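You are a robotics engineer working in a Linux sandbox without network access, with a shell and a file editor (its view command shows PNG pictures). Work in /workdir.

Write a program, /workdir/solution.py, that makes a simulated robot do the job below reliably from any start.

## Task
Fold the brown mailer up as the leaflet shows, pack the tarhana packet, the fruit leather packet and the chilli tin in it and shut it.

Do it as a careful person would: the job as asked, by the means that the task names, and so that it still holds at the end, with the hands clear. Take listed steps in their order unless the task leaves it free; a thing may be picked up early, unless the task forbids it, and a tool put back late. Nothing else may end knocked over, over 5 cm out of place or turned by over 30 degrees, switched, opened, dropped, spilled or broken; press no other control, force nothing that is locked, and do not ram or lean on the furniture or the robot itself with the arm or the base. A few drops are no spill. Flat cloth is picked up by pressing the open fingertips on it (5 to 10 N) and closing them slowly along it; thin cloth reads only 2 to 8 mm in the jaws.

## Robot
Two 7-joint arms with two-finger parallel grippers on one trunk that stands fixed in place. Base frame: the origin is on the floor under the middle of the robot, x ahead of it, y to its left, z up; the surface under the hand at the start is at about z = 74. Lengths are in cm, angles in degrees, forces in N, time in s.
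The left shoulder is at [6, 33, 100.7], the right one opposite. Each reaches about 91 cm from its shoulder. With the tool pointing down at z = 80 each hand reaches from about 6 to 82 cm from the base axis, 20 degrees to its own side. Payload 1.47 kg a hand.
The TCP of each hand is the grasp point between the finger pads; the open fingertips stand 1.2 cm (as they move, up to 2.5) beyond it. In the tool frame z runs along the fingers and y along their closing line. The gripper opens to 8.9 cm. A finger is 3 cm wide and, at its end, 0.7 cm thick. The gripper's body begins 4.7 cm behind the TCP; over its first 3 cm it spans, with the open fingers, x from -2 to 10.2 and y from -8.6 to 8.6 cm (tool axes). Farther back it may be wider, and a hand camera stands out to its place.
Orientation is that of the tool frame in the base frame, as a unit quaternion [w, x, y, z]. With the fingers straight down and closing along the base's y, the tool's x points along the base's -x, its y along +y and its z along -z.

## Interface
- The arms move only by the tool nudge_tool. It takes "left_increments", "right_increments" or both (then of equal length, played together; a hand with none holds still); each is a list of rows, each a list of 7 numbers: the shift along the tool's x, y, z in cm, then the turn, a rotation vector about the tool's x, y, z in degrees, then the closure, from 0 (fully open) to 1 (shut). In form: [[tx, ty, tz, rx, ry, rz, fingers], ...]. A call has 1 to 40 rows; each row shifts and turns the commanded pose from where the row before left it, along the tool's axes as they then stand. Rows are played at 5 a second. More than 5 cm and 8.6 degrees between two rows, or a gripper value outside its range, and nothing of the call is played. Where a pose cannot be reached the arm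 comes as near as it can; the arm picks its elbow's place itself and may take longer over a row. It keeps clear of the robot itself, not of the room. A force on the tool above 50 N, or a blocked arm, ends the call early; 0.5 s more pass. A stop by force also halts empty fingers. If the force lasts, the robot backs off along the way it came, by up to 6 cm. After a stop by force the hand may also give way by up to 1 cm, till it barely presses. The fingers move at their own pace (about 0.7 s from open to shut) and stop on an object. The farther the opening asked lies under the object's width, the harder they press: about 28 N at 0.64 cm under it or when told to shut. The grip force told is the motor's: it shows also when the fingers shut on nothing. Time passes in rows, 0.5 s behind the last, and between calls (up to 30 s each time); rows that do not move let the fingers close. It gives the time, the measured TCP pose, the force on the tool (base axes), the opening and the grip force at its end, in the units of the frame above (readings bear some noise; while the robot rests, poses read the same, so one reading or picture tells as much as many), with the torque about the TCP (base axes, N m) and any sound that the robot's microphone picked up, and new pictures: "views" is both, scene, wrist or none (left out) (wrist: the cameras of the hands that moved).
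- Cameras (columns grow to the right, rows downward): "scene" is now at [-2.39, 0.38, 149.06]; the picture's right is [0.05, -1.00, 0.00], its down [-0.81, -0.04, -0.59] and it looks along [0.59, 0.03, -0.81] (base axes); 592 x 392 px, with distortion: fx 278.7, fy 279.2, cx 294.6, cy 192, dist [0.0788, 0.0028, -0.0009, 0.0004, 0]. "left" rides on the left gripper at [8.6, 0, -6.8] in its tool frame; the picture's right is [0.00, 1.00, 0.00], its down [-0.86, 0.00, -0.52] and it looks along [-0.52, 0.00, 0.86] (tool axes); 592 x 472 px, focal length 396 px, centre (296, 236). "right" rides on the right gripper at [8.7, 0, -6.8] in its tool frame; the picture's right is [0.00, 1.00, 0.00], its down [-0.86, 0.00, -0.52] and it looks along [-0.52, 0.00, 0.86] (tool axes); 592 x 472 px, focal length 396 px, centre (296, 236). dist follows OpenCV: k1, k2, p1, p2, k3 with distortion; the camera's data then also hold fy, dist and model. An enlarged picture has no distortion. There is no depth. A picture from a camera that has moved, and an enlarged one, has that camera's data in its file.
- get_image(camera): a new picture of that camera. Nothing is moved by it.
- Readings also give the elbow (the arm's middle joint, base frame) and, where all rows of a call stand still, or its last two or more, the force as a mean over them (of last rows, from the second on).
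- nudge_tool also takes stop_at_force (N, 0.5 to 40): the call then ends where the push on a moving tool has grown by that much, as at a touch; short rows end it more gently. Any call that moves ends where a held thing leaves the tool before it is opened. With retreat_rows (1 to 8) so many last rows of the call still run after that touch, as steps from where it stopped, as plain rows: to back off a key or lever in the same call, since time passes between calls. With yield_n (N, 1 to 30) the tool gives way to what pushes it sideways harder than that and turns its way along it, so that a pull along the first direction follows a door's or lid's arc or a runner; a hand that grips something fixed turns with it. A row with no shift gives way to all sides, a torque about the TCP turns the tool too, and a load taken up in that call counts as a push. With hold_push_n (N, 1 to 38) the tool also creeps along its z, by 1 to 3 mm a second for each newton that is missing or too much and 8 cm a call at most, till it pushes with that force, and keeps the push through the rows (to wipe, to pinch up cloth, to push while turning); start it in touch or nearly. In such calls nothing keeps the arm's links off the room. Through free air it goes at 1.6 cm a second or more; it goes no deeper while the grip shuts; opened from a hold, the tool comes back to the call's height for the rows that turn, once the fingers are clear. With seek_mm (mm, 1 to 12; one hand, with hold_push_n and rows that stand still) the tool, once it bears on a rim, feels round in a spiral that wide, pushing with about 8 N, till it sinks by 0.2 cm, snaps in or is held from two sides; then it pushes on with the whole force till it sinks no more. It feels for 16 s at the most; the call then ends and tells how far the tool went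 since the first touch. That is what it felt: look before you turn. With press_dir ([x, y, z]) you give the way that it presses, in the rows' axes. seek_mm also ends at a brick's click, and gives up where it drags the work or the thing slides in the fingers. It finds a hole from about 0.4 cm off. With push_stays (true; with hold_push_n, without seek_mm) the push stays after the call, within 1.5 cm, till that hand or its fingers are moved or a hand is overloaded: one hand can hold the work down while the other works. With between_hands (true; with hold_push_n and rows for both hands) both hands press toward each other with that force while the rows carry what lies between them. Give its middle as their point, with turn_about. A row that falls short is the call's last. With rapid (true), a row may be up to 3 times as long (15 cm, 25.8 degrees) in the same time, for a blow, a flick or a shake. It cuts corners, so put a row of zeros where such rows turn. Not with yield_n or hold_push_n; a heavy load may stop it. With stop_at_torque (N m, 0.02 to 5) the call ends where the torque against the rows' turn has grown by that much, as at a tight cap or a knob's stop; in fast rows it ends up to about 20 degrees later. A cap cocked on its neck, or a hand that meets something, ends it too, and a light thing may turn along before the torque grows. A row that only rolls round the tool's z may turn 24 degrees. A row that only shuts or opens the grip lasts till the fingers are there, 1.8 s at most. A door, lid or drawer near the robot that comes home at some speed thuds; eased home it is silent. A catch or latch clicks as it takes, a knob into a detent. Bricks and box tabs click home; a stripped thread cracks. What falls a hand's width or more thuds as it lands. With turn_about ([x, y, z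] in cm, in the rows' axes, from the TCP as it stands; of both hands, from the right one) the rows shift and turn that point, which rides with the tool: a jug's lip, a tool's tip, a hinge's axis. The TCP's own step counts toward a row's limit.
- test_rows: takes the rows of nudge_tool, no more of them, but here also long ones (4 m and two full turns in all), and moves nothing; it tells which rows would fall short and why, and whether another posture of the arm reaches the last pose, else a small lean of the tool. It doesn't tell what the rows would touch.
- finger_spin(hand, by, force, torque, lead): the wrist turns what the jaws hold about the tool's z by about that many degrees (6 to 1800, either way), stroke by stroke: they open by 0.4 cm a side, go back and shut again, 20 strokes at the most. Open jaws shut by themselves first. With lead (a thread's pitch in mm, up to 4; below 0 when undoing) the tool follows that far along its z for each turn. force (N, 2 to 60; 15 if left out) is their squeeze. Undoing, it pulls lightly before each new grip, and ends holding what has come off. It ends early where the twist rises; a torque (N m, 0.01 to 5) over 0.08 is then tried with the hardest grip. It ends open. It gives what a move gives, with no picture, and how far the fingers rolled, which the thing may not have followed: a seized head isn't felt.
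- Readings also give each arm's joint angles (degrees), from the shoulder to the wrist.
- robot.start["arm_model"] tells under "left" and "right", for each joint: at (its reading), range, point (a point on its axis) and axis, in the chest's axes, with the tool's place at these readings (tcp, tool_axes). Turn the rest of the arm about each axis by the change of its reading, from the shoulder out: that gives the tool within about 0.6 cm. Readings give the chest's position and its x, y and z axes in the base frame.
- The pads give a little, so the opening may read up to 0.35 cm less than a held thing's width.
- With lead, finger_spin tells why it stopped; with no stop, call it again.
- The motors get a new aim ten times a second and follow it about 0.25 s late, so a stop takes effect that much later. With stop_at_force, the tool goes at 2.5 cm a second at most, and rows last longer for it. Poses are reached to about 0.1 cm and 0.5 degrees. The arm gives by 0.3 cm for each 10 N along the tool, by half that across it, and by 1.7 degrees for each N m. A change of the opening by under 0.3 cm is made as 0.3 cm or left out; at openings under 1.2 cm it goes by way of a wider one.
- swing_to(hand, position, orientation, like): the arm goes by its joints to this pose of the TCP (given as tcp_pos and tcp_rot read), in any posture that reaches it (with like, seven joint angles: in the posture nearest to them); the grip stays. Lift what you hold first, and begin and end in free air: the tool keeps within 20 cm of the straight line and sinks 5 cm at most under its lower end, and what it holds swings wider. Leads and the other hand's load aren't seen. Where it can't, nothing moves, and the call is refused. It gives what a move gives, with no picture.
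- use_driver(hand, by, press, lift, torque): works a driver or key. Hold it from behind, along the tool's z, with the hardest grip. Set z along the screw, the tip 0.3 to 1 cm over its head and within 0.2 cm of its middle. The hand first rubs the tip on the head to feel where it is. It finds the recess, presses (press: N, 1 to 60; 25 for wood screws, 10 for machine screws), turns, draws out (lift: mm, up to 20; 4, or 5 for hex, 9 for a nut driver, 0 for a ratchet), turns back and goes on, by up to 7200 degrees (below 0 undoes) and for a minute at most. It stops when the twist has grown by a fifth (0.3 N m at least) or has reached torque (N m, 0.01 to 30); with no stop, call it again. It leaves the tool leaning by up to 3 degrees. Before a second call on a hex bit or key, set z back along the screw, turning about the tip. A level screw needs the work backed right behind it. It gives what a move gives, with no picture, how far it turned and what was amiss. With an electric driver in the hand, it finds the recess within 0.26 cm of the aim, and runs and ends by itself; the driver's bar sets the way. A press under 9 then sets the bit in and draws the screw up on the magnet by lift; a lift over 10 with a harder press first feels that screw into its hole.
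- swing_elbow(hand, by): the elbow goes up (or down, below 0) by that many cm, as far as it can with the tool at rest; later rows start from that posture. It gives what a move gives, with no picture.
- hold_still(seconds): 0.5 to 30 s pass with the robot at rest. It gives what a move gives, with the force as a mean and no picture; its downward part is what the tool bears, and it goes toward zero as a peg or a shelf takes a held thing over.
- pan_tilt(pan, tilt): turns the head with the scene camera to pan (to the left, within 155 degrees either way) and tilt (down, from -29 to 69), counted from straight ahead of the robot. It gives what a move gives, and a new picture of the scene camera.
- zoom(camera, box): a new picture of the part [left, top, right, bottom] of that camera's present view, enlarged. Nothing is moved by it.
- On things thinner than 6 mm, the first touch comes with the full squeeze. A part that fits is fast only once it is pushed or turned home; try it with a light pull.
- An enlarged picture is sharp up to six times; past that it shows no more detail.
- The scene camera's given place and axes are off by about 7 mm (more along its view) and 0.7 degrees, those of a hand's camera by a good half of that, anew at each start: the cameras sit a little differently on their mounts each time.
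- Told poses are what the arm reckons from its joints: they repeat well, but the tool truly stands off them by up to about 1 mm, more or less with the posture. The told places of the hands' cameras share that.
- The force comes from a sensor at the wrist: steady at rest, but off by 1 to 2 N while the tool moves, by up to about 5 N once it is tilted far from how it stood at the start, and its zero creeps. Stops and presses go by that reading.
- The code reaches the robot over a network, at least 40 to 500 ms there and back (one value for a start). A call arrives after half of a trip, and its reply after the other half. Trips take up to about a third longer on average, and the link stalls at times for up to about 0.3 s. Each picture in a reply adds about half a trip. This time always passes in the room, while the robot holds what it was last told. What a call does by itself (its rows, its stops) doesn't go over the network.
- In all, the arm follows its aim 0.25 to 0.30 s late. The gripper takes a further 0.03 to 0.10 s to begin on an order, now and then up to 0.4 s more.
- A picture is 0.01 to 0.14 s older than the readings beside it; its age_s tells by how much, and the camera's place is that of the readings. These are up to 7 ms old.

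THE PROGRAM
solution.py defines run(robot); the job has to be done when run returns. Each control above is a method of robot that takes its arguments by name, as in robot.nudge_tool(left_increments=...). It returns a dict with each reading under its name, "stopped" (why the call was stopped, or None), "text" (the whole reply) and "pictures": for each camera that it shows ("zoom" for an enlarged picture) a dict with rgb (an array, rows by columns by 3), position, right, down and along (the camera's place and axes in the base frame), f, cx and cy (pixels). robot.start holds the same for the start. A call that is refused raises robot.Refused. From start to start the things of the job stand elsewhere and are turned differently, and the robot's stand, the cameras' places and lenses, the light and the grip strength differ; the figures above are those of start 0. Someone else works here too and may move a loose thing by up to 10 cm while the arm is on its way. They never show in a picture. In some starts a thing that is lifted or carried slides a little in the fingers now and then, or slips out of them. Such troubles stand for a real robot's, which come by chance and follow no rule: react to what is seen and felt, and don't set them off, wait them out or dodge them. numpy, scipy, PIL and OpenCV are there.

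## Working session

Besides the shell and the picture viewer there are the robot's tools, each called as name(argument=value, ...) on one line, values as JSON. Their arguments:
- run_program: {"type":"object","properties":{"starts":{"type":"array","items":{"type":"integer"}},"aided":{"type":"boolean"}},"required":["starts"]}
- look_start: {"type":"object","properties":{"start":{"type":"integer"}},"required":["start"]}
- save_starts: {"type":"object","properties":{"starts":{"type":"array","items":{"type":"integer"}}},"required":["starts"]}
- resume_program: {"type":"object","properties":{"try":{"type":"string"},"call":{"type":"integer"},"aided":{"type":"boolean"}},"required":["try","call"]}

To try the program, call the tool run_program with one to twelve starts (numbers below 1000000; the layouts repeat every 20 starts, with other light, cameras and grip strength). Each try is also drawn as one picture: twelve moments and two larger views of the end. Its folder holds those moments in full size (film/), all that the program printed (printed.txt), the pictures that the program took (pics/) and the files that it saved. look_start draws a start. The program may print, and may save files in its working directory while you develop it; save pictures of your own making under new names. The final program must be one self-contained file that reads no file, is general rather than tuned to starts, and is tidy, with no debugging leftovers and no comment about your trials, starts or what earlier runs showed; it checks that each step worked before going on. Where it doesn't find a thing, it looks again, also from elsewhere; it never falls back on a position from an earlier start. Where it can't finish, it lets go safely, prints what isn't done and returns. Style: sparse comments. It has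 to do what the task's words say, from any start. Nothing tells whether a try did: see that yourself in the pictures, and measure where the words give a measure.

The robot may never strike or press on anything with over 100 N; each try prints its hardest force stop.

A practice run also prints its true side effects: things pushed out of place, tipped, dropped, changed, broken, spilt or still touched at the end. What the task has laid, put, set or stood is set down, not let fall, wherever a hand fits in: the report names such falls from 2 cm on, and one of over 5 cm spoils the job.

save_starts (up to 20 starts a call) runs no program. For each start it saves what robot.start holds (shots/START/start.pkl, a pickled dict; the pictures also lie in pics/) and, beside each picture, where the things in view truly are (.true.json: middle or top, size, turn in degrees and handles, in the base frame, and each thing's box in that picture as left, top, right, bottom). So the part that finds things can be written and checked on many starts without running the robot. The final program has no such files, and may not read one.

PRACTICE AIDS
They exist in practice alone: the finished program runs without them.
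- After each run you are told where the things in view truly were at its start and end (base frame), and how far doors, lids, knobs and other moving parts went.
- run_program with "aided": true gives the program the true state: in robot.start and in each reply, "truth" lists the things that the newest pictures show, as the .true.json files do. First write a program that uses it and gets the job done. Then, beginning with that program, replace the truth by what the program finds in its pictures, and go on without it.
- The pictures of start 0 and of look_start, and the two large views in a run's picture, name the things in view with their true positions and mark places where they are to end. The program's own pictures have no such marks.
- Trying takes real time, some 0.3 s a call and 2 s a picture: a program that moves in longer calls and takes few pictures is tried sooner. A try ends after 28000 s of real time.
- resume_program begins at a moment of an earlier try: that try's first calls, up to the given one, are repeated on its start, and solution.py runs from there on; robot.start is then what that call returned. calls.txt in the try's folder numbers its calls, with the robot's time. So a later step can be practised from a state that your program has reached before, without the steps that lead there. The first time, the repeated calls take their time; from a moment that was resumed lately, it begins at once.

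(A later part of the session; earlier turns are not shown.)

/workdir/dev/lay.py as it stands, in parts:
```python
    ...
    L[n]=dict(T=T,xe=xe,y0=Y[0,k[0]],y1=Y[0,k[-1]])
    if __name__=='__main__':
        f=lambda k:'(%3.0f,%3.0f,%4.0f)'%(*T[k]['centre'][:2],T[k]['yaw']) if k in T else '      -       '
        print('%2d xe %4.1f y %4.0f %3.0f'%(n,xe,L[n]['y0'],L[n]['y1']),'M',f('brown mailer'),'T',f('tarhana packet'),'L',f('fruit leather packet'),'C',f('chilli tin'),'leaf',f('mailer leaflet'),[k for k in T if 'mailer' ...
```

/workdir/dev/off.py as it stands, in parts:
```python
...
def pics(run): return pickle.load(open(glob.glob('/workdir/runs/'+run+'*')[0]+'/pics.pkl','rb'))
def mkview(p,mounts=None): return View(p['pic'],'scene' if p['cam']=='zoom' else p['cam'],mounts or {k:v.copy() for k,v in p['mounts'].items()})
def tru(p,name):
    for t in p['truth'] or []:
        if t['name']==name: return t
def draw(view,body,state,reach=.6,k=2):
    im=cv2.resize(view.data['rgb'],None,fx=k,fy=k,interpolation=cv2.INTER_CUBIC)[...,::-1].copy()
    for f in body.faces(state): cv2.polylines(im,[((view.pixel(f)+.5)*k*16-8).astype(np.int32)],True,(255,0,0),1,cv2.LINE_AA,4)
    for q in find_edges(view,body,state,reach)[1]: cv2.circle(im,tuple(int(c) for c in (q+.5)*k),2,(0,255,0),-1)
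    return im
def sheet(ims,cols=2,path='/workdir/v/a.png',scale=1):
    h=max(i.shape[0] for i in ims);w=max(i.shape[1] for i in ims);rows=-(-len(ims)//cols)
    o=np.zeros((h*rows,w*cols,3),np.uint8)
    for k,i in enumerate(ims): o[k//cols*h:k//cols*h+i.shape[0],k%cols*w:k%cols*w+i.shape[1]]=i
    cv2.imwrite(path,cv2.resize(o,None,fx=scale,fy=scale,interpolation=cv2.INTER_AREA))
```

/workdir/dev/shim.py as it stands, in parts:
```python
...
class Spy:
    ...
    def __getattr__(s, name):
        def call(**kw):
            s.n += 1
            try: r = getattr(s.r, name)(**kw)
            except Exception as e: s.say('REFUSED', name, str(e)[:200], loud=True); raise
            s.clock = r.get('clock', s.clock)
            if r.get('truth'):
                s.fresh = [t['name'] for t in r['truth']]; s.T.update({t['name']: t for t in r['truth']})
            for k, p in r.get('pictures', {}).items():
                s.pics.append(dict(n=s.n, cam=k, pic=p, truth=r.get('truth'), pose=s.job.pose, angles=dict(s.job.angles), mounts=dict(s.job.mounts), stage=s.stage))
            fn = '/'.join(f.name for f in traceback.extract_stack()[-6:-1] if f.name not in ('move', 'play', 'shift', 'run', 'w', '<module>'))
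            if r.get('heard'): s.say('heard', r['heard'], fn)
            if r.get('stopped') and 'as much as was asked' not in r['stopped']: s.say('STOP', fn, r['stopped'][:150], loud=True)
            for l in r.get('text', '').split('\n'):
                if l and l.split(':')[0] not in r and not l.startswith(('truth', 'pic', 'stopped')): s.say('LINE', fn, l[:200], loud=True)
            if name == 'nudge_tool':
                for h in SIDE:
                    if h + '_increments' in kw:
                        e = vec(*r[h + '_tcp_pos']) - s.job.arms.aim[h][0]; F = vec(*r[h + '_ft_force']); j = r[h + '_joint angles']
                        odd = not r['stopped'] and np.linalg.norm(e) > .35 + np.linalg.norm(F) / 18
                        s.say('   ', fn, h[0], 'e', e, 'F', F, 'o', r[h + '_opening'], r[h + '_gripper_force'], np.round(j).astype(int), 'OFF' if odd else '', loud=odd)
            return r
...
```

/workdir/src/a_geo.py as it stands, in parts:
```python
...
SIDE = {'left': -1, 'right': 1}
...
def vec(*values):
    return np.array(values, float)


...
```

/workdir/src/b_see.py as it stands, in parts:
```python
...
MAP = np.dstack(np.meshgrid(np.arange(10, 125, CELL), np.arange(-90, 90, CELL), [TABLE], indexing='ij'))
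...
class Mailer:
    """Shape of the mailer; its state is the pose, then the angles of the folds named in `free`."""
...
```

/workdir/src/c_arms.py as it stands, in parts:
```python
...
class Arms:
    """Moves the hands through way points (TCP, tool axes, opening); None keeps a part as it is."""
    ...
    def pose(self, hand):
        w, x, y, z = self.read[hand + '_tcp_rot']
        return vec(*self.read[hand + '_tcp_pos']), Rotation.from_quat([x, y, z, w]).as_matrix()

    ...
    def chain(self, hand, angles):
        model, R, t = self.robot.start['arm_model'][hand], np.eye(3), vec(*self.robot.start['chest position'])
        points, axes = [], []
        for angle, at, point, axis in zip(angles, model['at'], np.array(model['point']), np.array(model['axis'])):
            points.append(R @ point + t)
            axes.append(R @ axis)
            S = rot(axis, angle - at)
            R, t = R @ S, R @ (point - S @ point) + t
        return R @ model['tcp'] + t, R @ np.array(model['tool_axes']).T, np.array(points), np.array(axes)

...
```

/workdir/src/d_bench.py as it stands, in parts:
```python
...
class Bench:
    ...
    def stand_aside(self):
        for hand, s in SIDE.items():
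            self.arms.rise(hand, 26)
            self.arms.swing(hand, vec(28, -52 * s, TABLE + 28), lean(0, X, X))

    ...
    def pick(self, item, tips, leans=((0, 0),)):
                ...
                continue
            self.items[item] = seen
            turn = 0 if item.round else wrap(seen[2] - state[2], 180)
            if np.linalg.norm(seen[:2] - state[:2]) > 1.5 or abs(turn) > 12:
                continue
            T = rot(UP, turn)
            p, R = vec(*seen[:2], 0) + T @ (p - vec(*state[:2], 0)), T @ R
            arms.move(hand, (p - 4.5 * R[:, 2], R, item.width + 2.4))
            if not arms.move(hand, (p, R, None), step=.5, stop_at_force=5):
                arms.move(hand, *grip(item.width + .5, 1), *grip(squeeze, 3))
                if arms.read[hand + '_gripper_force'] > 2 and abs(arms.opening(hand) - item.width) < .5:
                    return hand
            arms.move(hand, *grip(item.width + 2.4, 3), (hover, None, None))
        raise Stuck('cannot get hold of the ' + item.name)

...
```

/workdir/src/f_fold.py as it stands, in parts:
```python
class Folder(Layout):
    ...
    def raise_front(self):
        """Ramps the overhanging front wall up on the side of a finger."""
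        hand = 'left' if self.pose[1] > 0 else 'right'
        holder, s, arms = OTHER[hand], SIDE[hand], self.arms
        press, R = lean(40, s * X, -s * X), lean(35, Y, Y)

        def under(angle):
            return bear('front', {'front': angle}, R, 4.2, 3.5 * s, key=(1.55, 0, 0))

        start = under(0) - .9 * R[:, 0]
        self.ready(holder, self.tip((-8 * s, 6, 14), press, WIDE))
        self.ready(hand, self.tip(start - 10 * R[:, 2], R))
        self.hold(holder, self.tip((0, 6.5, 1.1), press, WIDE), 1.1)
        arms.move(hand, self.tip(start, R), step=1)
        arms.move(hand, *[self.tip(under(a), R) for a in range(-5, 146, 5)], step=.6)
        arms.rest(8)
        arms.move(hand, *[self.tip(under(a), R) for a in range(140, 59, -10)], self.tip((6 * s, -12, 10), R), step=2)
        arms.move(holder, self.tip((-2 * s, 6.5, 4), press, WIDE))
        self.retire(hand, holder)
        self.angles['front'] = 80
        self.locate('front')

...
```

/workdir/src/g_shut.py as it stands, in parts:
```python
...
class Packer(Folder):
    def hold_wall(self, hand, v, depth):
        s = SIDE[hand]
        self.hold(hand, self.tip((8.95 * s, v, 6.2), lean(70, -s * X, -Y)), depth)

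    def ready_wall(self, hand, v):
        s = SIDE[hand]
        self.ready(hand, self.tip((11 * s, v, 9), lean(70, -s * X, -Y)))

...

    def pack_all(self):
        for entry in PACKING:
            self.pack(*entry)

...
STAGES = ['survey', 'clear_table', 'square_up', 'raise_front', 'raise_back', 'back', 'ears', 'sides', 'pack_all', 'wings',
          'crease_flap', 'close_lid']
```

run_program(starts=[12,11], aided=true)

```text
start 12: the program ran to its end; ended at 240 s after 122 calls; force stops 1, the hardest at 83 N; side effects: pc box front is still touched; pc box right dust is still touched; pc box right back ear is still touched; picture: runs/046_start12/film.png
truly, at the start (base frame, cm): brown mailer middle [56.4, -12.8, 74.1], turned -153.0 degrees; tarhana packet middle [69.7, 14.5, 75.4], turned -177.0 degrees; brown mailer inside top [56.5, -13.2, 74.3], turned -153.0 degrees; fruit leather packet middle [52.9, 24.4, 75.0], turned -66.0 degrees; chilli tin middle [49.7, -45.9, 75.5], turned -147.0 degrees; brown mailer right back ear middle [50.0, -26.0, 74.1], turned to 0.0 degrees (shut 90.0, open 0.0); brown mailer right lid wing middle [55.5, -33.3, 74.1], turned to 0.0 degrees (shut 90.0, open 0.0); brown mailer front wall middle [52.3, -4.9, 74.1], turned to 0.0 degrees (shut 90.0, open 0.0); brown mailer right wall top middle [42.9, -19.8, 74.1], turned to 0.0 degrees (shut 90.0, open 0.0); brown mailer right inner wall middle [40.2, -21.2, 74.1], turned to 0.0 degrees (shut 90.0, open 0.0); brown mailer right outer wall middle [45.6, -18.4, 74.1], turned to 0.0 degrees (shut 90.0, open 0.0); brown mailer left front ear middle [62.7, 0.4, 74.1], turned to -0.0 degrees (shut 90.0, open 0.0); brown mailer lid middle [64.5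, -28.5, 74.1], turned to -0.0 degrees (shut 90.0, open 0.0); brown mailer back wall middle [60.5, -20.7, 74.1], turned to -0.0 degrees (shut 90.0, open 0.0); brown mailer right front ear middle [41.9, -10.4, 74.1], turned to -0.0 degrees (shut 90.0, open 0.0); brown mailer tuck flap middle [68.3, -35.9, 74.1], turned to -0.0 degrees (shut 90.0, open 0.0)
truly, at the end (base frame, cm): brown mailer middle [51.0, -1.2, 75.0], turned -91.0 degrees; tarhana packet middle [62.4, 40.4, 75.4], turned -153.0 degrees; brown mailer inside top [51.4, -1.2, 75.3], turned -91.0 degrees; fruit leather packet middle [49.5, 41.0, 75.0], turned -46.0 degrees; chilli tin middle [47.0, -47.4, 75.5], turned -151.0 degrees; brown mailer right lid wing middle [68.4, -11.7, 78.0], turned to 2.8 degrees (shut 90.0, open 0.0); brown mailer right back ear middle [59.5, -13.1, 76.4], turned to 0.2 degrees (shut 90.0, open 0.0); brown mailer front wall middle [45.7, -1.1, 76.8], turned to 113.3 degrees (shut 90.0, open 0.0); brown mailer left front ear middle [45.8, 10.6, 76.7], turned to -1.2 degrees (shut 90.0, open 0.0); brown mailer left outer wall middle [51.2, 10.9, 75.1], turned to 1.8 degrees (shut 90.0, open 0.0); brown mailer lid middle [68.5, -1.5, 77.9], turned to 0.1 degrees (shut 90.0, open 0.0); brown mailer back wall middle [59.9, -1.3, 76.4], turned to 1.3 degrees (shut 90.0, open 0.0); brown mailer left wall top middle [51.3, 14.0, 75.2], turned to 0.2 degrees (shut 90.0, open 0.0); brown mailer right outer wall middle [50.8, -13.3, 75.1], turned to 1.7 degrees (shut 90.0, open 0.0); brown mailer right wall top middle [50.8, -16.4, 75.2], turned to -0.1 degrees (shut 90.0, open 0.0); brown mailer right inner wall middle [50.7, -19.4, 75.3], turned to -0.0 degrees (shut 90.0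, open 0.0)
truly, parts that move: brown mailer right back ear turns from 90 (shut) to 0 (open) degrees: 0 at the start, 0 to 0.3 on the way, 0.2 at the end; brown mailer right lid wing turns from 90 (shut) to 0 (open) degrees: 0 at the start, 0 to 2.9 on the way, 2.8 at the end; brown mailer front wall turns from 90 (shut) to 0 (open) degrees: 0 at the start, 0 to 138.5 on the way, 113.3 at the end; brown mailer right wall top turns from 90 (shut) to 0 (open) degrees: 0 at the start, -0.1 to 0 on the way, -0.1 at the end; brown mailer right inner wall turns from 90 (shut) to 0 (open) degrees: 0 at the start, 0 to 0 on the way, -0 at the end; brown mailer right outer wall turns from 90 (shut) to 0 (open) degrees: 0 at the start, 0 to 1.7 on the way, 1.7 at the end; brown mailer left front ear turns from 90 (shut) to 0 (open) degrees: -0 at the start, -8.1 to -0 on the way, -1.2 at the end; brown mailer lid turns from 90 (shut) to 0 (open) degrees: -0 at the start, -0 to 0.1 on the way, 0.1 at the end
[91 167s] == square_up pose [ 44.8  -5.6 -90.2] err [-0.1  0.  -0.2]
[108 212s] == raise_front pose [ 44.9  -5.5 -90. ] err [-0.1  0.1  0. ] F=82/68
[121 238s]     raise_back/unpinch l e [ 0.3  0.  -4. ] F [ 0.4 -0.1 -0.5] o 3.0 0.0 [-53  -2  85 158 -46  -9 167] OFF
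[122 240s] STOP raise_back stopped in row 6 (left hand): the force on the tool passed its limit at 83 N (the readings are from after the stop); the commanded pose is now the mea
[122 240s] FAILED raise_back Stuck('the left hand stopped: stopped in row 6 (left hand): the force on the tool passed its limit at 83 N (the readings are from after the stop); the commanded pose is now the measured one') raise_back:999/move:451 pose [ 45.   0. -90.] err [-6.1  1.2  1. ] F=113/68 rw=3/0

start 11: the program ran to its end; ended at 384 s after 195 calls; force stops 0; side effects: pc box front is still touched; picture: runs/046_start11/film.png
truly, at the start (base frame, cm): brown mailer middle [66.7, 9.8, 74.1], turned 65.0 degrees; tarhana packet middle [62.8, 37.6, 75.4], turned -151.0 degrees; brown mailer inside top [66.3, 9.9, 74.3], turned 65.0 degrees; fruit leather packet middle [83.5, 41.2, 75.0], turned 130.0 degrees; chilli tin middle [77.0, -17.3, 75.5], turned 127.0 degrees; brown mailer left inner wall middle [58.9, -6.7, 74.1], turned to 0.0 degrees (shut 90.0, open 0.0); brown mailer left back ear middle [53.7, 2.9, 74.1], turned to 0.0 degrees (shut 90.0, open 0.0); brown mailer left wall top middle [60.2, -4.0, 74.1], turned to 0.0 degrees (shut 90.0, open 0.0); brown mailer left lid wing middle [46.2, 8.2, 74.1], turned to 0.0 degrees (shut 90.0, open 0.0); brown mailer left outer wall middle [61.5, -1.2, 74.1], turned to 0.0 degrees (shut 90.0, open 0.0); brown mailer tuck flap middle [43.2, 20.9, 74.1], turned to -0.0 degrees (shut 90.0, open 0.0); brown mailer right lid wing middle [55.0, 26.6, 74.1], turned to 0.0 degrees (shut 90.0, open 0.0); brown mailer left front ear middle [69.6, -4.6, 74.1], turned to -0.0 degrees (shut 90.0, open 0.0); brown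 mailer lid middle [50.8, 17.3, 74.1], turned to -0.0 degrees (shut 90.0, open 0.0); brown mailer back wall middle [58.6, 13.6, 74.1], turned to -0.0 degrees (shut 90.0, open 0.0); brown mailer right back ear middle [63.8, 24.1, 74.1], turned to 0.0 degrees (shut 90.0, open 0.0)
truly, at the end (base frame, cm): brown mailer middle [55.7, 0.6, 74.2], turned -91.0 degrees; tarhana packet middle [68.4, 43.6, 75.4], turned -146.0 degrees; brown mailer inside top [56.1, 0.6, 74.3], turned -91.0 degrees; fruit leather packet middle [55.8, 48.2, 75.0], turned 141.0 degrees; chilli tin middle [59.5, -41.0, 75.5], turned 107.0 degrees; brown mailer front wall middle [48.9, 0.7, 76.8], turned to 77.6 degrees (shut 90.0, open 0.0); brown mailer left front ear middle [49.1, 12.4, 76.7], turned to -1.1 degrees (shut 90.0, open 0.0); brown mailer left outer wall middle [55.9, 12.7, 74.2], turned to 0.0 degrees (shut 90.0, open 0.0); brown mailer left wall top middle [56.0, 15.7, 74.2], turned to 0.1 degrees (shut 90.0, open 0.0); brown mailer right front ear middle [48.7, -11.0, 76.7], turned to -1.1 degrees (shut 90.0, open 0.0); brown mailer left inner wall middle [56.0, 18.8, 74.2], turned to -0.0 degrees (shut 90.0, open 0.0); brown mailer back wall middle [64.6, 0.4, 74.2], turned to -0.0 degrees (shut 90.0, open 0.0); brown mailer left back ear middle [64.7, 12.1, 74.2], turned to 0.1 degrees (shut 90.0, open 0.0); brown mailer right outer wall middle [55.4, -11.5, 74.2], turned to 0.1 degrees (shut 90.0, open 0.0); brown mailer right wall top middle [55.4, -14.6, 74.2], turned to 0.0 degrees (shut 90.0, open 0.0); brown mailer right back ear middle [64.2, -11.3, 74.2], turned to 0.0 degrees (shut 90.0, open 0.0)
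truly, parts that move: brown mailer left inner wall turns from 90 (shut) to 0 (open) degrees: 0 at the start, 0 to 0 on the way, -0 at the end; brown mailer left back ear turns from 90 (shut) to 0 (open) degrees: 0 at the start, 0 to 0.1 on the way, 0.1 at the end; brown mailer left wall top turns from 90 (shut) to 0 (open) degrees: 0 at the start, 0 to 0.1 on the way, 0.1 at the end; brown mailer left lid wing turns from 90 (shut) to 0 (open) degrees: 0 at the start, 0 to 0.1 on the way, 0 at the end; brown mailer left outer wall turns from 90 (shut) to 0 (open) degrees: 0 at the start, 0 to 0.2 on the way, 0 at the end; brown mailer tuck flap turns from 90 (shut) to 0 (open) degrees: -0 at the start, -0 to -0 on the way, 0 at the end; brown mailer right lid wing turns from 90 (shut) to 0 (open) degrees: 0 at the start, 0 to 0 on the way, 0 at the end; brown mailer left front ear turns from 90 (shut) to 0 (open) degrees: -0 at the start, -3.3 to -0 on the way, -1.1 at the end
[173 328s] == square_up pose [ 54.9   0.5 -90. ] err [-0.  -0.2 -0. ]
[190 374s] == raise_front pose [ 55.2   0.5 -90.6] err [-0.1 -0.1  0.4] F=80/59
[195 384s] FAILED raise_back Stuck('missed the front wall') raise_back:990/pinch_front:947 pose [ 55.2   0.5 -90.6] err [-0.5 -0.1  0.4] F=78/59
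```

```bash
cd /workdir; sed -n '/== square_up/,$p' runs/046_start12/log.txt | cut -c1-150; cat > /tmp/a.py <<'E'
exec(open('/workdir/dev/off.py').read())
ims=[]
for r in('046_start12','046_start11'):
    P=pics(r); p=[p for p in P if p['stage']=='raise_front'][0]; v=mkview(p)
    t=tru(p,'brown mailer'); b=Mailer({},['front']); st=vec(*t['centre'][:2],t['yaw'],tru(p,'brown mailer front wall')['now'])
    ims.append(draw(v,b,st,1.2,k=1))
sheet(ims,scale=1.3)
E
python3 /tmp/a.py
```

```text
[91 167s] == square_up pose [ 44.8  -5.6 -90.2] err [-0.1  0.  -0.2]
[92 169s]     raise_front/ready/ready l e [ 0.  -0.1  0. ] F [ 0.1  0.  -0.2] o 8.88 0.1 [ 21 -17   1 129   0  68  22] 
[94 172s]     raise_front/ready/ready l e [-0. -0. -0.] F [-0.2  0.2 -0.6] o 8.88 0.1 [ 12  12  11 123  56  42  70] 
[95 173s]     raise_front/ready/ready r e [-0.  -0.1 -0. ] F [-0.1 -0.1 -0.1] o 0.0 20.7 [  6 -22   0 134   0  69   5] 
[97 178s]     raise_front/ready/ready r e [-0.1  0.   0. ] F [-0.1  0.4 -1. ] o 0.0 20.4 [ 65 -16  -1 168 -72  33 128] 
[98 180s]     raise_front/hold/touch l e [-0.   0.1 -0.1] F [ 0.2  0.3 -0.3] o 8.88 0.0 [ 18  34  17 113  65  27  62] 
[99 182s]     raise_front/hold/touch l e [0.  0.1 0.8] F [0.  0.2 0.2] o 8.88 0.3 [ 18  36  17 113  65  26  61] 
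[100 183s]     raise_front/hold l e [ 0.1 -0.1  1. ] F [-4.   4.  18.1] o 8.92 0.7 [ 18  36  17 112  65  27  61] 
[101 186s]     raise_front r e [-0.  -0.  -0.1] F [-0.2  0.7 -1.3] o 0.0 20.5 [  56   12   -5  154 -109   27  158] 
[102 193s]     raise_front r e [-0.1  0.1  0.3] F [-4.3 -1.7  6.2] o 0.0 21.8 [  49    7  -10  149 -101   20  136] 
[104 205s]     raise_front r e [ 0.  -0.1 -0. ] F [ 0.   0.6 -1.4] o 0.0 20.5 [ 57 -27  -9 168 -68  32 106] 
[105 206s]     raise_front l e [-0.   0.1  0. ] F [-0.1  0.5 -0.6] o 8.88 0.1 [ 16  30  16 116  65  29  62] 
[106 209s]     raise_front/retire r e [ 0.1  0.1 -0.1] F [-0.2  0.6 -1.3] o 0.0 20.3 [ 49 -59 -37 160 -59  50  49] 
[107 212s]     raise_front/retire l e [-0.1  0.   0. ] F [ 0.  -0.3 -0.4] o 8.88 0.2 [  1 -20   0 139  44  68  71] 
[108 212s] locate pose [ 44.9  -5.5 -90. ] err [-0.1  0.1  0. ] F=82/68
[108 212s] == raise_front pose [ 44.9  -5.5 -90. ] err [-0.1  0.1  0. ] F=82/68
[109 213s]     pinch_front/ready/ready l e [-0.1 -0.   0. ] F [ 0.1 -0.1 -0.3] o 3.49 0.0 [  1 -20   0 139  44  68  71] 
[111 217s]     pinch_front/ready/ready l e [0.1 0.  0. ] F [ 0.3 -0.1 -0.5] o 3.49 0.0 [ -8  -6  60 156  -1  -1 139] 
[112 218s]     raise_back/pinch_front l e [0.1 0.  0. ] F [ 0.6 -0.2 -0.6] o 3.49 0.0 [-104  -10  150  154  -10  -11  146] 
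[113 220s]     raise_back/pinch_front l e [ 0.1 -0.   0.4] F [-2.2  1.5  9. ] o 0.28 25.3 [-107  -12  153  153  -12  -12  146] 
[114 221s]     raise_back l e [ 0.1 -0.   0.2] F [ 0.6 -1.3  2.3] o 0.32 25.3 [-114   -7  152  160  -18  -15  144] 
[115 223s]     raise_back/ready/ready r e [ 0.  -0.2 -0. ] F [-0.1  0.6 -1.1] o 5.0 0.1 [ 54 -52 -32 158 -57  48  58] 
[117 228s]     raise_back/ready/ready r e [-0.2 -0.  -0.2] F [1.3 0.5 1.8] o 5.0 0.0 [ -7  36   3  98  53  64 -37] 
[118 231s]     raise_back l e [-0.   0.  -0.1] F [ 0.3  0.1 -1.1] o 0.28 25.6 [-95  18 128 156 -54  11 168] 
[119 234s]     raise_back r e [-0.   0.  -0.1] F [2.2 1.  2.9] o 5.0 0.1 [-14  52  16  93  70  70 -50] 
[120 236s]     raise_back l e [ 0.2 -0.2  0.4] F [-2.5 -0.5 11.9] o 0.32 25.4 [-97 -10 130 158 -38 -17 162] 
[121 238s]     raise_back/unpinch l e [ 0.3  0.  -4. ] F [ 0.4 -0.1 -0.5] o 3.0 0.0 [-53  -2  85 158 -46  -9 167] OFF
[122 240s] STOP raise_back stopped in row 6 (left hand): the force on the tool passed its limit at 83 N (the readings are from after the stop); the co
[122 240s]     raise_back l e [ 1.7 -0.1  1.8] F [-5.7  2.5 10.2] o 0.69 27.7 [-43  44  67 137 -20  13 122] 
[122 240s] FAILED raise_back Stuck('the left hand stopped: stopped in row 6 (left hand): the force on the tool passed its limit at 83 N (the readings 
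```

View /workdir/v/a.png

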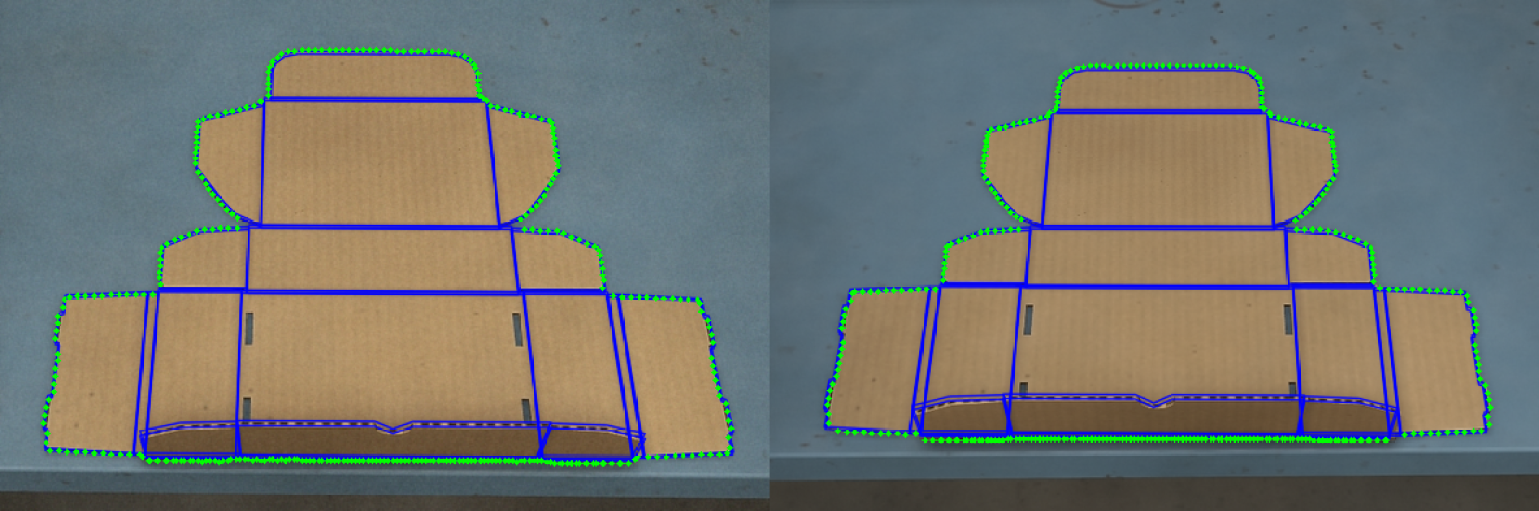

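```bash
cd /workdir && cat > dev/sim.py <<'E'
"""offline kinematic check: python3 dev/sim.py x y first last"""
import traceback
exec(open('/workdir/dev/off.py').read())
class Fake:
    def __init__(s):
        s.start=pickle.load(open('/workdir/shots/17/start.pkl','rb')); s.a=Arms.__new__(Arms); s.a.robot=s
        s.q={h:vec(*s.start[h+'_joint angles']) for h in SIDE}; s.cmd={h:s.a.chain(h,s.q[h])[:2] for h in SIDE}; s.gap={h:8.9 for h in SIDE}; s.st={}; s.stage=''
    def ik(s,h,p,R):
        lo,hi=np.array(s.start['arm_model'][h]['range'],float).T; q=s.q[h]
        for _ in range(25):
            t,S,pts,ax=s.a.chain(h,q); e=np.r_[(p-t)/20,cv2.Rodrigues(R@S.T)[0].ravel()]
            if abs(e).max()<1e-3: break
            J=np.vstack([np.cross(ax,t-pts).T/20,ax.T]); d=J.T@np.linalg.solve(J@J.T+3e-4*np.eye(6),e)
            q=np.clip(q+np.degrees(d)*min(1,.3/(abs(d).max()+1e-9)),lo+1,hi-1)
        s.q[h]=q; return abs(e).max()*20
    def reply(s,stopped=None):
        r=dict(stopped=stopped,heard='click')
        for h in SIDE:
            p,R=s.cmd[h]; x,y,z,w=Rotation.from_matrix(R).as_quat()
            r.update({h+'_tcp_pos':p,h+'_tcp_rot':[w,x,y,z],h+'_opening':max(.3,s.gap[h]),h+'_gripper_force':10,h+'_ft_force':[0,0,0],h+'_torque':[0,0,0],h+'_joint angles':s.q[h]})
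        return r
    def nudge_tool(s,**k):
        fr=[f for f in traceback.extract_stack() if f.name not in('move','play','shift','<module>','nudge_tool','touch','hold','hold_wall','ready_wall')]
        names=[f.name for f in fr]; fn=names[-1]
        if fn in('ready','retire'): fn=[n for n in names if n not in('ready','retire')][-1]+'.'+fn
        for h in SIDE:
            for row in k.get(h+'_increments',[]):
                p,R=s.cmd[h]; s.cmd[h]=p+R@row[:3],R@cv2.Rodrigues(np.radians(row[3:6]))[0]; s.gap[h]=8.9*(1-row[6]); q0=s.q[h]
                e=s.ik(h,*s.cmd[h]); s.st.setdefault((s.stage,fn,h),[]).append(np.r_[s.q[h],e,abs(s.q[h]-q0)[4:].max()])
        return s.reply('force' if 'stop_at_force' in k else None)
    def swing_to(s,hand,position,orientation,like=None):
        w,x,y,z=orientation; s.cmd[hand]=vec(*position),Rotation.from_quat([x,y,z,w]).as_matrix()
        if like is not None: s.q[hand]=vec(*like)
        s.ik(hand,*s.cmd[hand]); return s.reply()
    def hold_still(s,seconds): return s.reply()
def sim(x,y,first,last,verbose=False):
    f=Fake(); j=Packer(f); j.pose=vec(x,y,-90); j.edge=x-7.3; j.room=np.full(MAP.shape[:2],50.)
    j.locate=lambda *a,**k:None; j.check=lambda *a,**k:None; j.stand_aside()
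    if STAGES.index(first)>STAGES.index('raise_front'): j.angles['front']=81
    if STAGES.index(first)>STAGES.index('back'): j.angles['back']=90
    for st in STAGES[STAGES.index(first):STAGES.index(last)+1]:
        if st=='pack_all': continue
        f.stage=st
        try: getattr(j,st)()
        except Stuck as e: print(st,'STUCK',e)
    print('x',x,'y',y)
    for k,v in f.st.items():
        v=np.array(v); bad=v[:,7].max()>.3 or abs(v[:,6]).max()>160 or abs(v[:,4]).max()>160 or v[:,8].max()>22 or v[:,3].max()>172
        if bad or verbose: print('  %-11s %-24s %s J4 %3.0f J5 %4.0f..%4.0f J6 %4.0f..%4.0f J7 %4.0f..%4.0f err %.1f jump %.0f'%(k[0],k[1],k[2][0],v[:,3].max(),v[:,4].min(),v[:,4].max(),v[:,5].min(),v[:,5].max(),v[:,6].min(),v[:,6].max(),v[:,7].max(),v[:,8].max()))
if __name__=='__main__':
    for x in sys.argv[1].split(','):
        for y in sys.argv[2].split(','): sim(float(x),float(y),sys.argv[3],sys.argv[4],len(sys.argv)>5)
E
python3 -c "
import pickle;s=pickle.load(open('shots/17/start.pkl','rb'));print(s['arm_model']['left']['range'],s['arm_model']['right']['range'])"; time python3 dev/sim.py 44,55.5 0 raise_front close_lid
```

```text
[[-175.0, 175.0], [-116.0, 118.0], [-175.0, 175.0], [-3.0, 181.0], [-175.0, 175.0], [-95.0, 178.0], [-175.0, 175.0]] [[-175.0, 175.0], [-116.0, 118.0], [-175.0, 175.0], [-3.0, 181.0], [-175.0, 175.0], [-95.0, 178.0], [-175.0, 175.0]]Traceback (most recent call last):
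  File "/workdir/dev/sim.py", line 52, in <module>
    for y in sys.argv[2].split(','): sim(float(x),float(y),sys.argv[3],sys.argv[4],len(sys.argv)>5)
                                     ~~~^^^^^^^^^^^^^^^^^^^^^^^^^^^^^^^^^^^^^^^^^^^^^^^^^^^^^^^^^^^
  File "/workdir/dev/sim.py", line 44, in sim
    try: getattr(j,st)()
         ~~~~~~~~~~~~~^^
  File "<string>", line 1229, in crease_flap
KeyError: 'lid'

real	0m2.447s
user	0m2.525s
sys	0m0.064s
```

```bash
cd /workdir && sed -i "s/    j.locate=lambda/    j.angles['lid']=0; j.locate=lambda/" dev/sim.py && python3 dev/sim.py 44 0 raise_front close_lid v | grep -v 'retire\|\.ready'; python3 dev/sim.py 48,55.5 0 raise_front close_lid
```

```text
x 44.0 y 0.0
  raise_front raise_front              l J4 128 J5   57..  69 J6   26..  42 J7   52..  64 err 0.0 jump 4
  raise_front raise_front              r J4 164 J5  -33.. -24 J6   -9..  18 J7   84.. 104 err 0.0 jump 4
  raise_back  pinch_front              l J4 154 J5   37..  46 J6    5..  14 J7   89..  99 err 0.0 jump 4
  raise_back  raise_back               l J4 153 J5   31..  76 J6    5..  42 J7   40.. 104 err 0.0 jump 15
  raise_back  raise_back               r J4 151 J5   53.. 101 J6   51..  93 J7 -174.. -37 err 1.9 jump 7
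  raise_back  unpinch                  l J4 153 J5   32..  44 J6    6..  20 J7   91.. 103 err 0.0 jump 6
  back        overbend_back            l J4 145 J5   59..  70 J6   33..  40 J7   41..  53 err 0.0 jump 5
  back        overbend_back            r J4 122 J5  -18..  -0 J6   38..  63 J7   26..  45 err 0.0 jump 4
  ears        pinch_front              r J4 154 J5   37..  46 J6    5..  19 J7   89..  99 err 0.0 jump 7
  ears        fold_ears                l J4 157 J5   65..  88 J6   47..  61 J7  -72.. -50 err 0.0 jump 4
  ears        unpinch                  r J4 147 J5   31..  36 J6   20..  32 J7   96.. 102 err 0.0 jump 4
  ears        pinch_front              l J4 146 J5   33..  37 J6   19..  27 J7   95.. 100 err 0.0 jump 3
  ears        fold_ears                r J4 157 J5   65..  88 J6   47..  61 J7  -72.. -50 err 0.0 jump 4
  ears        unpinch                  l J4 147 J5   31..  36 J6   20..  32 J7   96.. 102 err 0.0 jump 4
  sides       pinch_front              l J4 146 J5   33..  37 J6   19..  27 J7   95.. 100 err 0.0 jump 3
  sides       crease_side              l J4 146 J5   33..  78 J6   19..  58 J7   95.. 144 err 0.0 jump 4
  sides       crease_side              r J4 146 J5   33..  78 J6   19..  58 J7   95.. 144 err 0.0 jump 4
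  sides       roll_in                  r J4 147 J5   -4..  20 J6   25..  44 J7 -168..-143 err 0.0 jump 4
  sides       unpinch                  l J4 147 J5   31..  36 J6   20..  32 J7   96.. 102 err 0.0 jump 4
  sides       pinch_front              r J4 146 J5   33..  37 J6   19..  27 J7   95.. 100 err 0.0 jump 3
  sides       roll_in                  l J4 147 J5   -4..  20 J6   25..  43 J7 -168..-143 err 0.0 jump 4
  sides       unpinch                  r J4 147 J5   31..  36 J6   20..  32 J7   96.. 102 err 0.0 jump 4
  wings       fold_wing                l J4 140 J5   29..  80 J6   38..  71 J7  -84.. -47 err 0.0 jump 4
  wings       fold_wing                r J4 140 J5   29..  80 J6   38..  71 J7  -84.. -47 err 0.0 jump 4
  crease_flap crease_flap              l J4 132 J5   80..  81 J6   66..  67 J7  113.. 116 err 0.0 jump 3
  crease_flap crease_flap              r J4 149 J5 -117..  -5 J6   29..  91 J7  -49..  71 err 0.0 jump 11
  close_lid   close_lid                r J4 149 J5  -96..   5 J6   22..  70 J7  -53..  54 err 0.0 jump 14
  close_lid   close_lid                l J4 132 J5   75..  78 J6   68..  71 J7  115.. 117 err 0.0 jump 3
x 48.0 y 0.0
  raise_back  raise_back               r J4 144 J5   52..  97 J6   54..  82 J7 -174.. -32 err 0.7 jump 7
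  sides       roll_in.ready            r J4 137 J5   14..  53 J6   46..  76 J7 -168.. 152 err 0.0 jump 6
  sides       roll_in                  r J4 139 J5   -3..  19 J6   28..  45 J7 -168..-146 err 0.0 jump 4
  sides       fold_side.retire         l J4 139 J5   -1..  27 J6   40..  68 J7 -166.. 100 err 0.0 jump 7
  sides       fold_side.retire         r J4 139 J5   -1..  27 J6   40..  68 J7 -166.. 100 err 0.0 jump 7
  sides       pinch_front.ready        r J4 140 J5   -1..  28 J6   31..  68 J7 -166.. 101 err 0.0 jump 6
  sides       roll_in.ready            l J4 137 J5   14..  53 J6   46..  76 J7 -168.. 152 err 0.0 jump 6
  sides       roll_in                  l J4 139 J5   -3..  19 J6   28..  45 J7 -168..-146 err 0.0 jump 4
  wings       fold_wing.ready          l J4 134 J5   -1..  62 J6   55..  81 J7 -166.. -41 err 0.0 jump 5
x 55.5 y 0.0
  raise_back  raise_back               r J4 131 J5   48..  92 J6   61..  75 J7 -169.. -22 err 0.0 jump 8
  sides       roll_in.ready            r J4 122 J5   13..  51 J6   49..  75 J7 -169.. 153 err 0.0 jump 5
  sides       roll_in                  r J4 123 J5   -1..  16 J6   34..  50 J7 -168..-152 err 0.0 jump 3
  sides       fold_side.retire         l J4 125 J5   -0..  22 J6   42..  68 J7 -169..  99 err 0.0 jump 6
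  sides       fold_side.retire         r J4 125 J5   -0..  22 J6   42..  68 J7 -169..  99 err 0.0 jump 6
  sides       pinch_front.ready        r J4 126 J5   -0..  23 J6   35..  68 J7 -169.. 100 err 0.0 jump 5
  sides       roll_in.ready            l J4 122 J5   13..  51 J6   49..  75 J7 -169.. 153 err 0.0 jump 5
  sides       roll_in                  l J4 123 J5   -1..  16 J6   34..  50 J7 -168..-152 err 0.0 jump 3
  wings       fold_wing.ready          l J4 121 J5   -0..  60 J6   59..  81 J7 -169.. -37 err 0.0 jump 4
```

```bash
cd /workdir && python3 dev/sim.py 37.5,41,45,50,55.5 -13,-6,-0.1 raise_front raise_front v | grep 'x \|raise_front  *r J'; grep -n "def front" -A28 dev/steps.py | head -60
```

```text
x 37.5 y -13.0
  raise_front raise_front              r J4 180 J5 -121.. -76 J6   67..  91 J7  102.. 146 err 3.9 jump 8
x 37.5 y -6.0
  raise_front raise_front              r J4 178 J5    5..  21 J6  -10..  30 J7   62..  86 err 0.0 jump 8
x 37.5 y -0.1
  raise_front raise_front              r J4 168 J5  -26.. -14 J6   -2..  26 J7   86.. 108 err 0.0 jump 5
x 41.0 y -13.0
x 41.0 y -6.0
  raise_front raise_front              r J4 177 J5   -8..   9 J6  -15..  21 J7   63..  88 err 0.0 jump 7
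x 41.0 y -0.1
  raise_front raise_front              r J4 166 J5  -30.. -20 J6   -6..  21 J7   85.. 106 err 0.0 jump 5
x 45.0 y -13.0
x 45.0 y -6.0
  raise_front raise_front              r J4 174 J5  -16..  -1 J6  -20..  13 J7   63..  86 err 0.0 jump 6
x 45.0 y -0.1
  raise_front raise_front              r J4 163 J5  -33.. -25 J6  -10..  16 J7   84.. 103 err 0.0 jump 4
x 50.0 y -13.0
x 50.0 y -6.0
  raise_front raise_front              r J4 171 J5  -19..  -6 J6  -22..   5 J7   60..  80 err 0.0 jump 5
x 50.0 y -0.1
  raise_front raise_front              r J4 159 J5  -41.. -34 J6  -13..  12 J7   86.. 102 err 0.0 jump 4
x 55.5 y -13.0
  raise_front raise_front              r J4 174 J5  -11..  13 J6  -34..  -5 J7   30..  55 err 0.0 jump 5
x 55.5 y -6.0
  raise_front raise_front              r J4 165 J5  -26.. -15 J6  -23..   1 J7   62..  77 err 0.0 jump 4
x 55.5 y -0.1
  raise_front raise_front              r J4 149 J5  -76.. -60 J6  -16..  29 J7  102.. 123 err 0.0 jump 11
3:def front(b):
4-    Rh = lean(40,(1,0),[-1,0,0]); Rs = lean(35,(0,1),[0,1,0])
5-    def at(a,**k): return b.tip(bear('F',{'F':a},Rs,4.2,3.5,key=(1.55,0,0),**k),Rs)
6-    p0=bear('F',{'F':0},Rs,4.2,3.5,key=(1.55,0,0))-Rs[:,0]*.9
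7-    stage(b,'left',b.tip((-8,6,14),Rh,0))
8-    stage(b,'right',b.tip(p0-Rs[:,2]*10,Rs))
9-    hold(b,'left',(0,6.5,1.1),Rh,0)
10-    b.go(right=[b.tip(p0,Rs)],step=1)
11-    b.go(right=[at(-4)]+[at(x) for x in np.arange(0,146,5)],step=.6); b.take(b.r.hold_still(seconds=8)); b.look('front held','right')
12-    b.go(right=[at(x) for x in np.arange(140,59,-10)]+[b.tip((6,-12,10),Rs),b.tip((20,-10,14),Rs)],step=2)
13-    b.go(left=[b.tip((-2,6.5,4),Rh,0),b.tip((-10,4,14),Rh,0)]); b.look('front free'); b.frame()
14-def pinch_front(b,h,a,to=None):
15-    s=SIDE[h]
16-    def at(a):
17-        H,e,l,n=panel('F',{'F':a}); return H+3.0*e+4.2*s*l, orient(-e-.33*s*l,[s,0,0]), e
18-    p,R,e=at(a)
19-    stage(b,h,b.tip(p+e*6,R,clos(3.5)))
20-    b.go(**{h:[b.tip(p+e*1.0,R,clos(3.5))]},step=2)
21-    b.go(**{h:[b.tip(p,R,1)]+[(None,None)]*4})
22-    if to: p,R,e=at(to); b.go(**{h:[b.tip(p,R,1)]})
23-    return p,R
24-def unpinch(b,h,p,R,away=True):
25-    b.go(**{h:[b.tip(p+A(0,0,.6),R,clos(3))]+[(None,None)]*3+[b.tip(p+A(0,-.5,7),R,clos(3))]+([b.tip(p+A(14*SIDE[h],-1,12),R,clos(3))] if away else [])})
26-def back(b,xc):
27-    a=truth(b)['F']; o=5; g=clos(o)
28-    R0=lean(48,(-1,0),[0,1,0]); R1=lean(75,(-1,0),[0,1,0]); k=np.sign(R0[:,1]@A(1,0,0)); key=(0,o/2*k,0)
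29-    p,R=pinch_front(b,'left',a)
30-    b.c=A(xc,b.c[1],74)
31-    stage(b,'right',b.tip((22,18.5,6),R0,g,key))
```

```bash
cd /workdir && sed -i "s/hand = 'left' if self.pose\[1\] > 0 else 'right'/hand = 'right' if self.pose[1] > 0 else 'left'/" src/f_fold.py && python3 dev/sim.py 37.5,41,45,50,55.5 0.1,6,13 raise_front raise_front v | grep 'x \|raise_front  *[rl] J' | paste - - - | sed 's/raise_front//g; s/  */ /g'; grep -h 'raise_front' runs/046_start11/log.txt | cut -c1-130
```

```text
x 37.5 y 0.1	 l J4 140 J5 64.. 82 J6 24.. 41 J7 42.. 61 err 0.0 jump 4	 r J4 167 J5 -27.. -15 J6 -2.. 27 J7 87.. 108 err 0.0 jump 5
x 37.5 y 6.0	 l J4 143 J5 60.. 78 J6 27.. 47 J7 39.. 57 err 0.0 jump 5	 r J4 155 J5 -92.. -33 J6 30.. 57 J7 103.. 150 err 0.0 jump 18
x 37.5 y 13.0	 l J4 144 J5 54.. 71 J6 32.. 53 J7 36.. 52 err 0.0 jump 5	 r J4 138 J5 -80.. -54 J6 44.. 53 J7 119.. 143 err 0.0 jump 5
x 41.0 y 0.1	 l J4 133 J5 60.. 74 J6 25.. 41 J7 48.. 63 err 0.0 jump 4	 r J4 166 J5 -31.. -21 J6 -6.. 22 J7 86.. 106 err 0.0 jump 4
x 41.0 y 6.0	 l J4 136 J5 57.. 71 J6 28.. 47 J7 44.. 58 err 0.0 jump 4	 r J4 153 J5 -95.. -39 J6 28.. 55 J7 102.. 146 err 0.0 jump 18
x 41.0 y 13.0	 l J4 137 J5 52.. 65 J6 33.. 53 J7 41.. 54 err 0.0 jump 5	 r J4 137 J5 -82.. -57 J6 42.. 50 J7 117.. 141 err 0.0 jump 5
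x 45.0 y 0.1	 l J4 126 J5 56.. 67 J6 27.. 43 J7 53.. 65 err 0.0 jump 4	 r J4 163 J5 -34.. -26 J6 -9.. 17 J7 85.. 104 err 0.0 jump 4
x 45.0 y 6.0	 l J4 128 J5 54.. 64 J6 30.. 47 J7 50.. 61 err 0.0 jump 4	 r J4 150 J5 -98.. -48 J6 27.. 52 J7 104.. 142 err 0.0 jump 15
x 45.0 y 13.0	 l J4 129 J5 49.. 60 J6 34.. 53 J7 46.. 56 err 0.0 jump 4	 r J4 135 J5 -84.. -60 J6 39.. 47 J7 114.. 137 err 0.0 jump 4
x 50.0 y 0.1	 l J4 115 J5 52.. 59 J6 31.. 45 J7 60.. 68 err 0.0 jump 4	 r J4 158 J5 -42.. -35 J6 -12.. 13 J7 87.. 103 err 0.0 jump 4
x 50.0 y 6.0	 l J4 117 J5 50.. 57 J6 34.. 49 J7 56.. 64 err 0.0 jump 4	 r J4 144 J5 -99.. -62 J6 30.. 46 J7 108.. 138 err 0.0 jump 9
x 50.0 y 13.0	 l J4 118 J5 46.. 54 J6 38.. 54 J7 52.. 59 err 0.0 jump 4	 r J4 131 J5 -85.. -62 J6 37.. 43 J7 110.. 133 err 0.0 jump 4
x 55.5 y 0.1	 l J4 102 J5 48.. 52 J6 37.. 49 J7 66.. 71 err 0.0 jump 3	 r J4 148 J5 -74.. -62 J6 -17.. 27 J7 104.. 129 err 0.0 jump 8
x 55.5 y 6.0	 l J4 104 J5 46.. 51 J6 39.. 53 J7 62.. 67 err 0.0 jump 3	 r J4 137 J5 -97.. -68 J6 31.. 38 J7 106.. 133 err 0.0 jump 6
x 55.5 y 13.0	 l J4 105 J5 44.. 49 J6 43.. 57 J7 57.. 63 err 0.0 jump 4	 r J4 125 J5 -83.. -63 J6 33.. 39 J7 105.. 127 err 0.0 jump 3
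[174 331s]     raise_front/ready/ready r e [-0.2 -0.  -0.1] F [-0.1 -0.4  0.2] o 8.89 0.1 [ 18  -2  -7 114   0  68  12] 
[176 334s]     raise_front/ready/ready r e [-0.  -0.  -0.1] F [0.2 0.6 0.1] o 8.89 0.0 [ 17  26  -5 103  53  55  69] 
[177 336s]     raise_front/ready/ready l e [-0.   0.1 -0. ] F [-0.1  0.2  0. ] o 0.0 20.5 [ 10  -2   0 114   0  68  10] 
[179 340s]     raise_front/ready/ready l e [-0.1  0.2 -0. ] F [ 0.1  0.2 -0.3] o 0.0 20.3 [-39 -25  91 155 -44   5 100] 
[180 342s]     raise_front/hold/touch r e [-0. -0.  0.] F [-0.1  0.4  0.3] o 8.89 0.1 [22 43  0 96 60 42 65] 
[181 343s]     raise_front/hold/touch r e [ 0.  -0.1  0.8] F [0.1 0.3 0.4] o 8.89 0.6 [21 44  1 95 61 42 65] 
[182 345s]     raise_front/hold r e [0.1 0.1 1. ] F [-3.8 -1.5 16. ] o 8.93 0.3 [21 44  1 95 61 42 64] 
[183 348s]     raise_front l e [-0.  -0.1 -0. ] F [ 0.1  0.2 -0.1] o 0.0 20.4 [-74 -46 119 145 -40 -14 101] 
[184 355s]     raise_front l e [0.1 0.  0.4] F [-3.4  2.6  5.6] o 0.0 21.7 [-91 -34 124 136 -41  -5  88] 
[186 367s]     raise_front l e [ 0.   0.  -0.1] F [ 0.4  0.5 -0.4] o 0.0 19.7 [-32 -14  71 150 -51  12  90] 
[187 369s]     raise_front r e [-0.  -0.1 -0. ] F [0.  0.1 0.4] o 8.89 0.0 [20 40  0 98 59 45 65] 
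[188 370s]     raise_front/retire l e [ 0.1 -0.1 -0.1] F [ 0.5  0.2 -0.2] o 0.0 20.5 [  7 -21   4 147 -14  21  23] 
[189 374s]     raise_front/retire r e [ 0.2 -0.1 -0. ] F [-0.1  0.4  0.1] o 8.89 0.1 [  7   0 -13 118  42  73  67] 
[190 374s] == raise_front pose [ 55.2   0.5 -90.6] err [-0.1 -0.1  0.4] F=80/59
```

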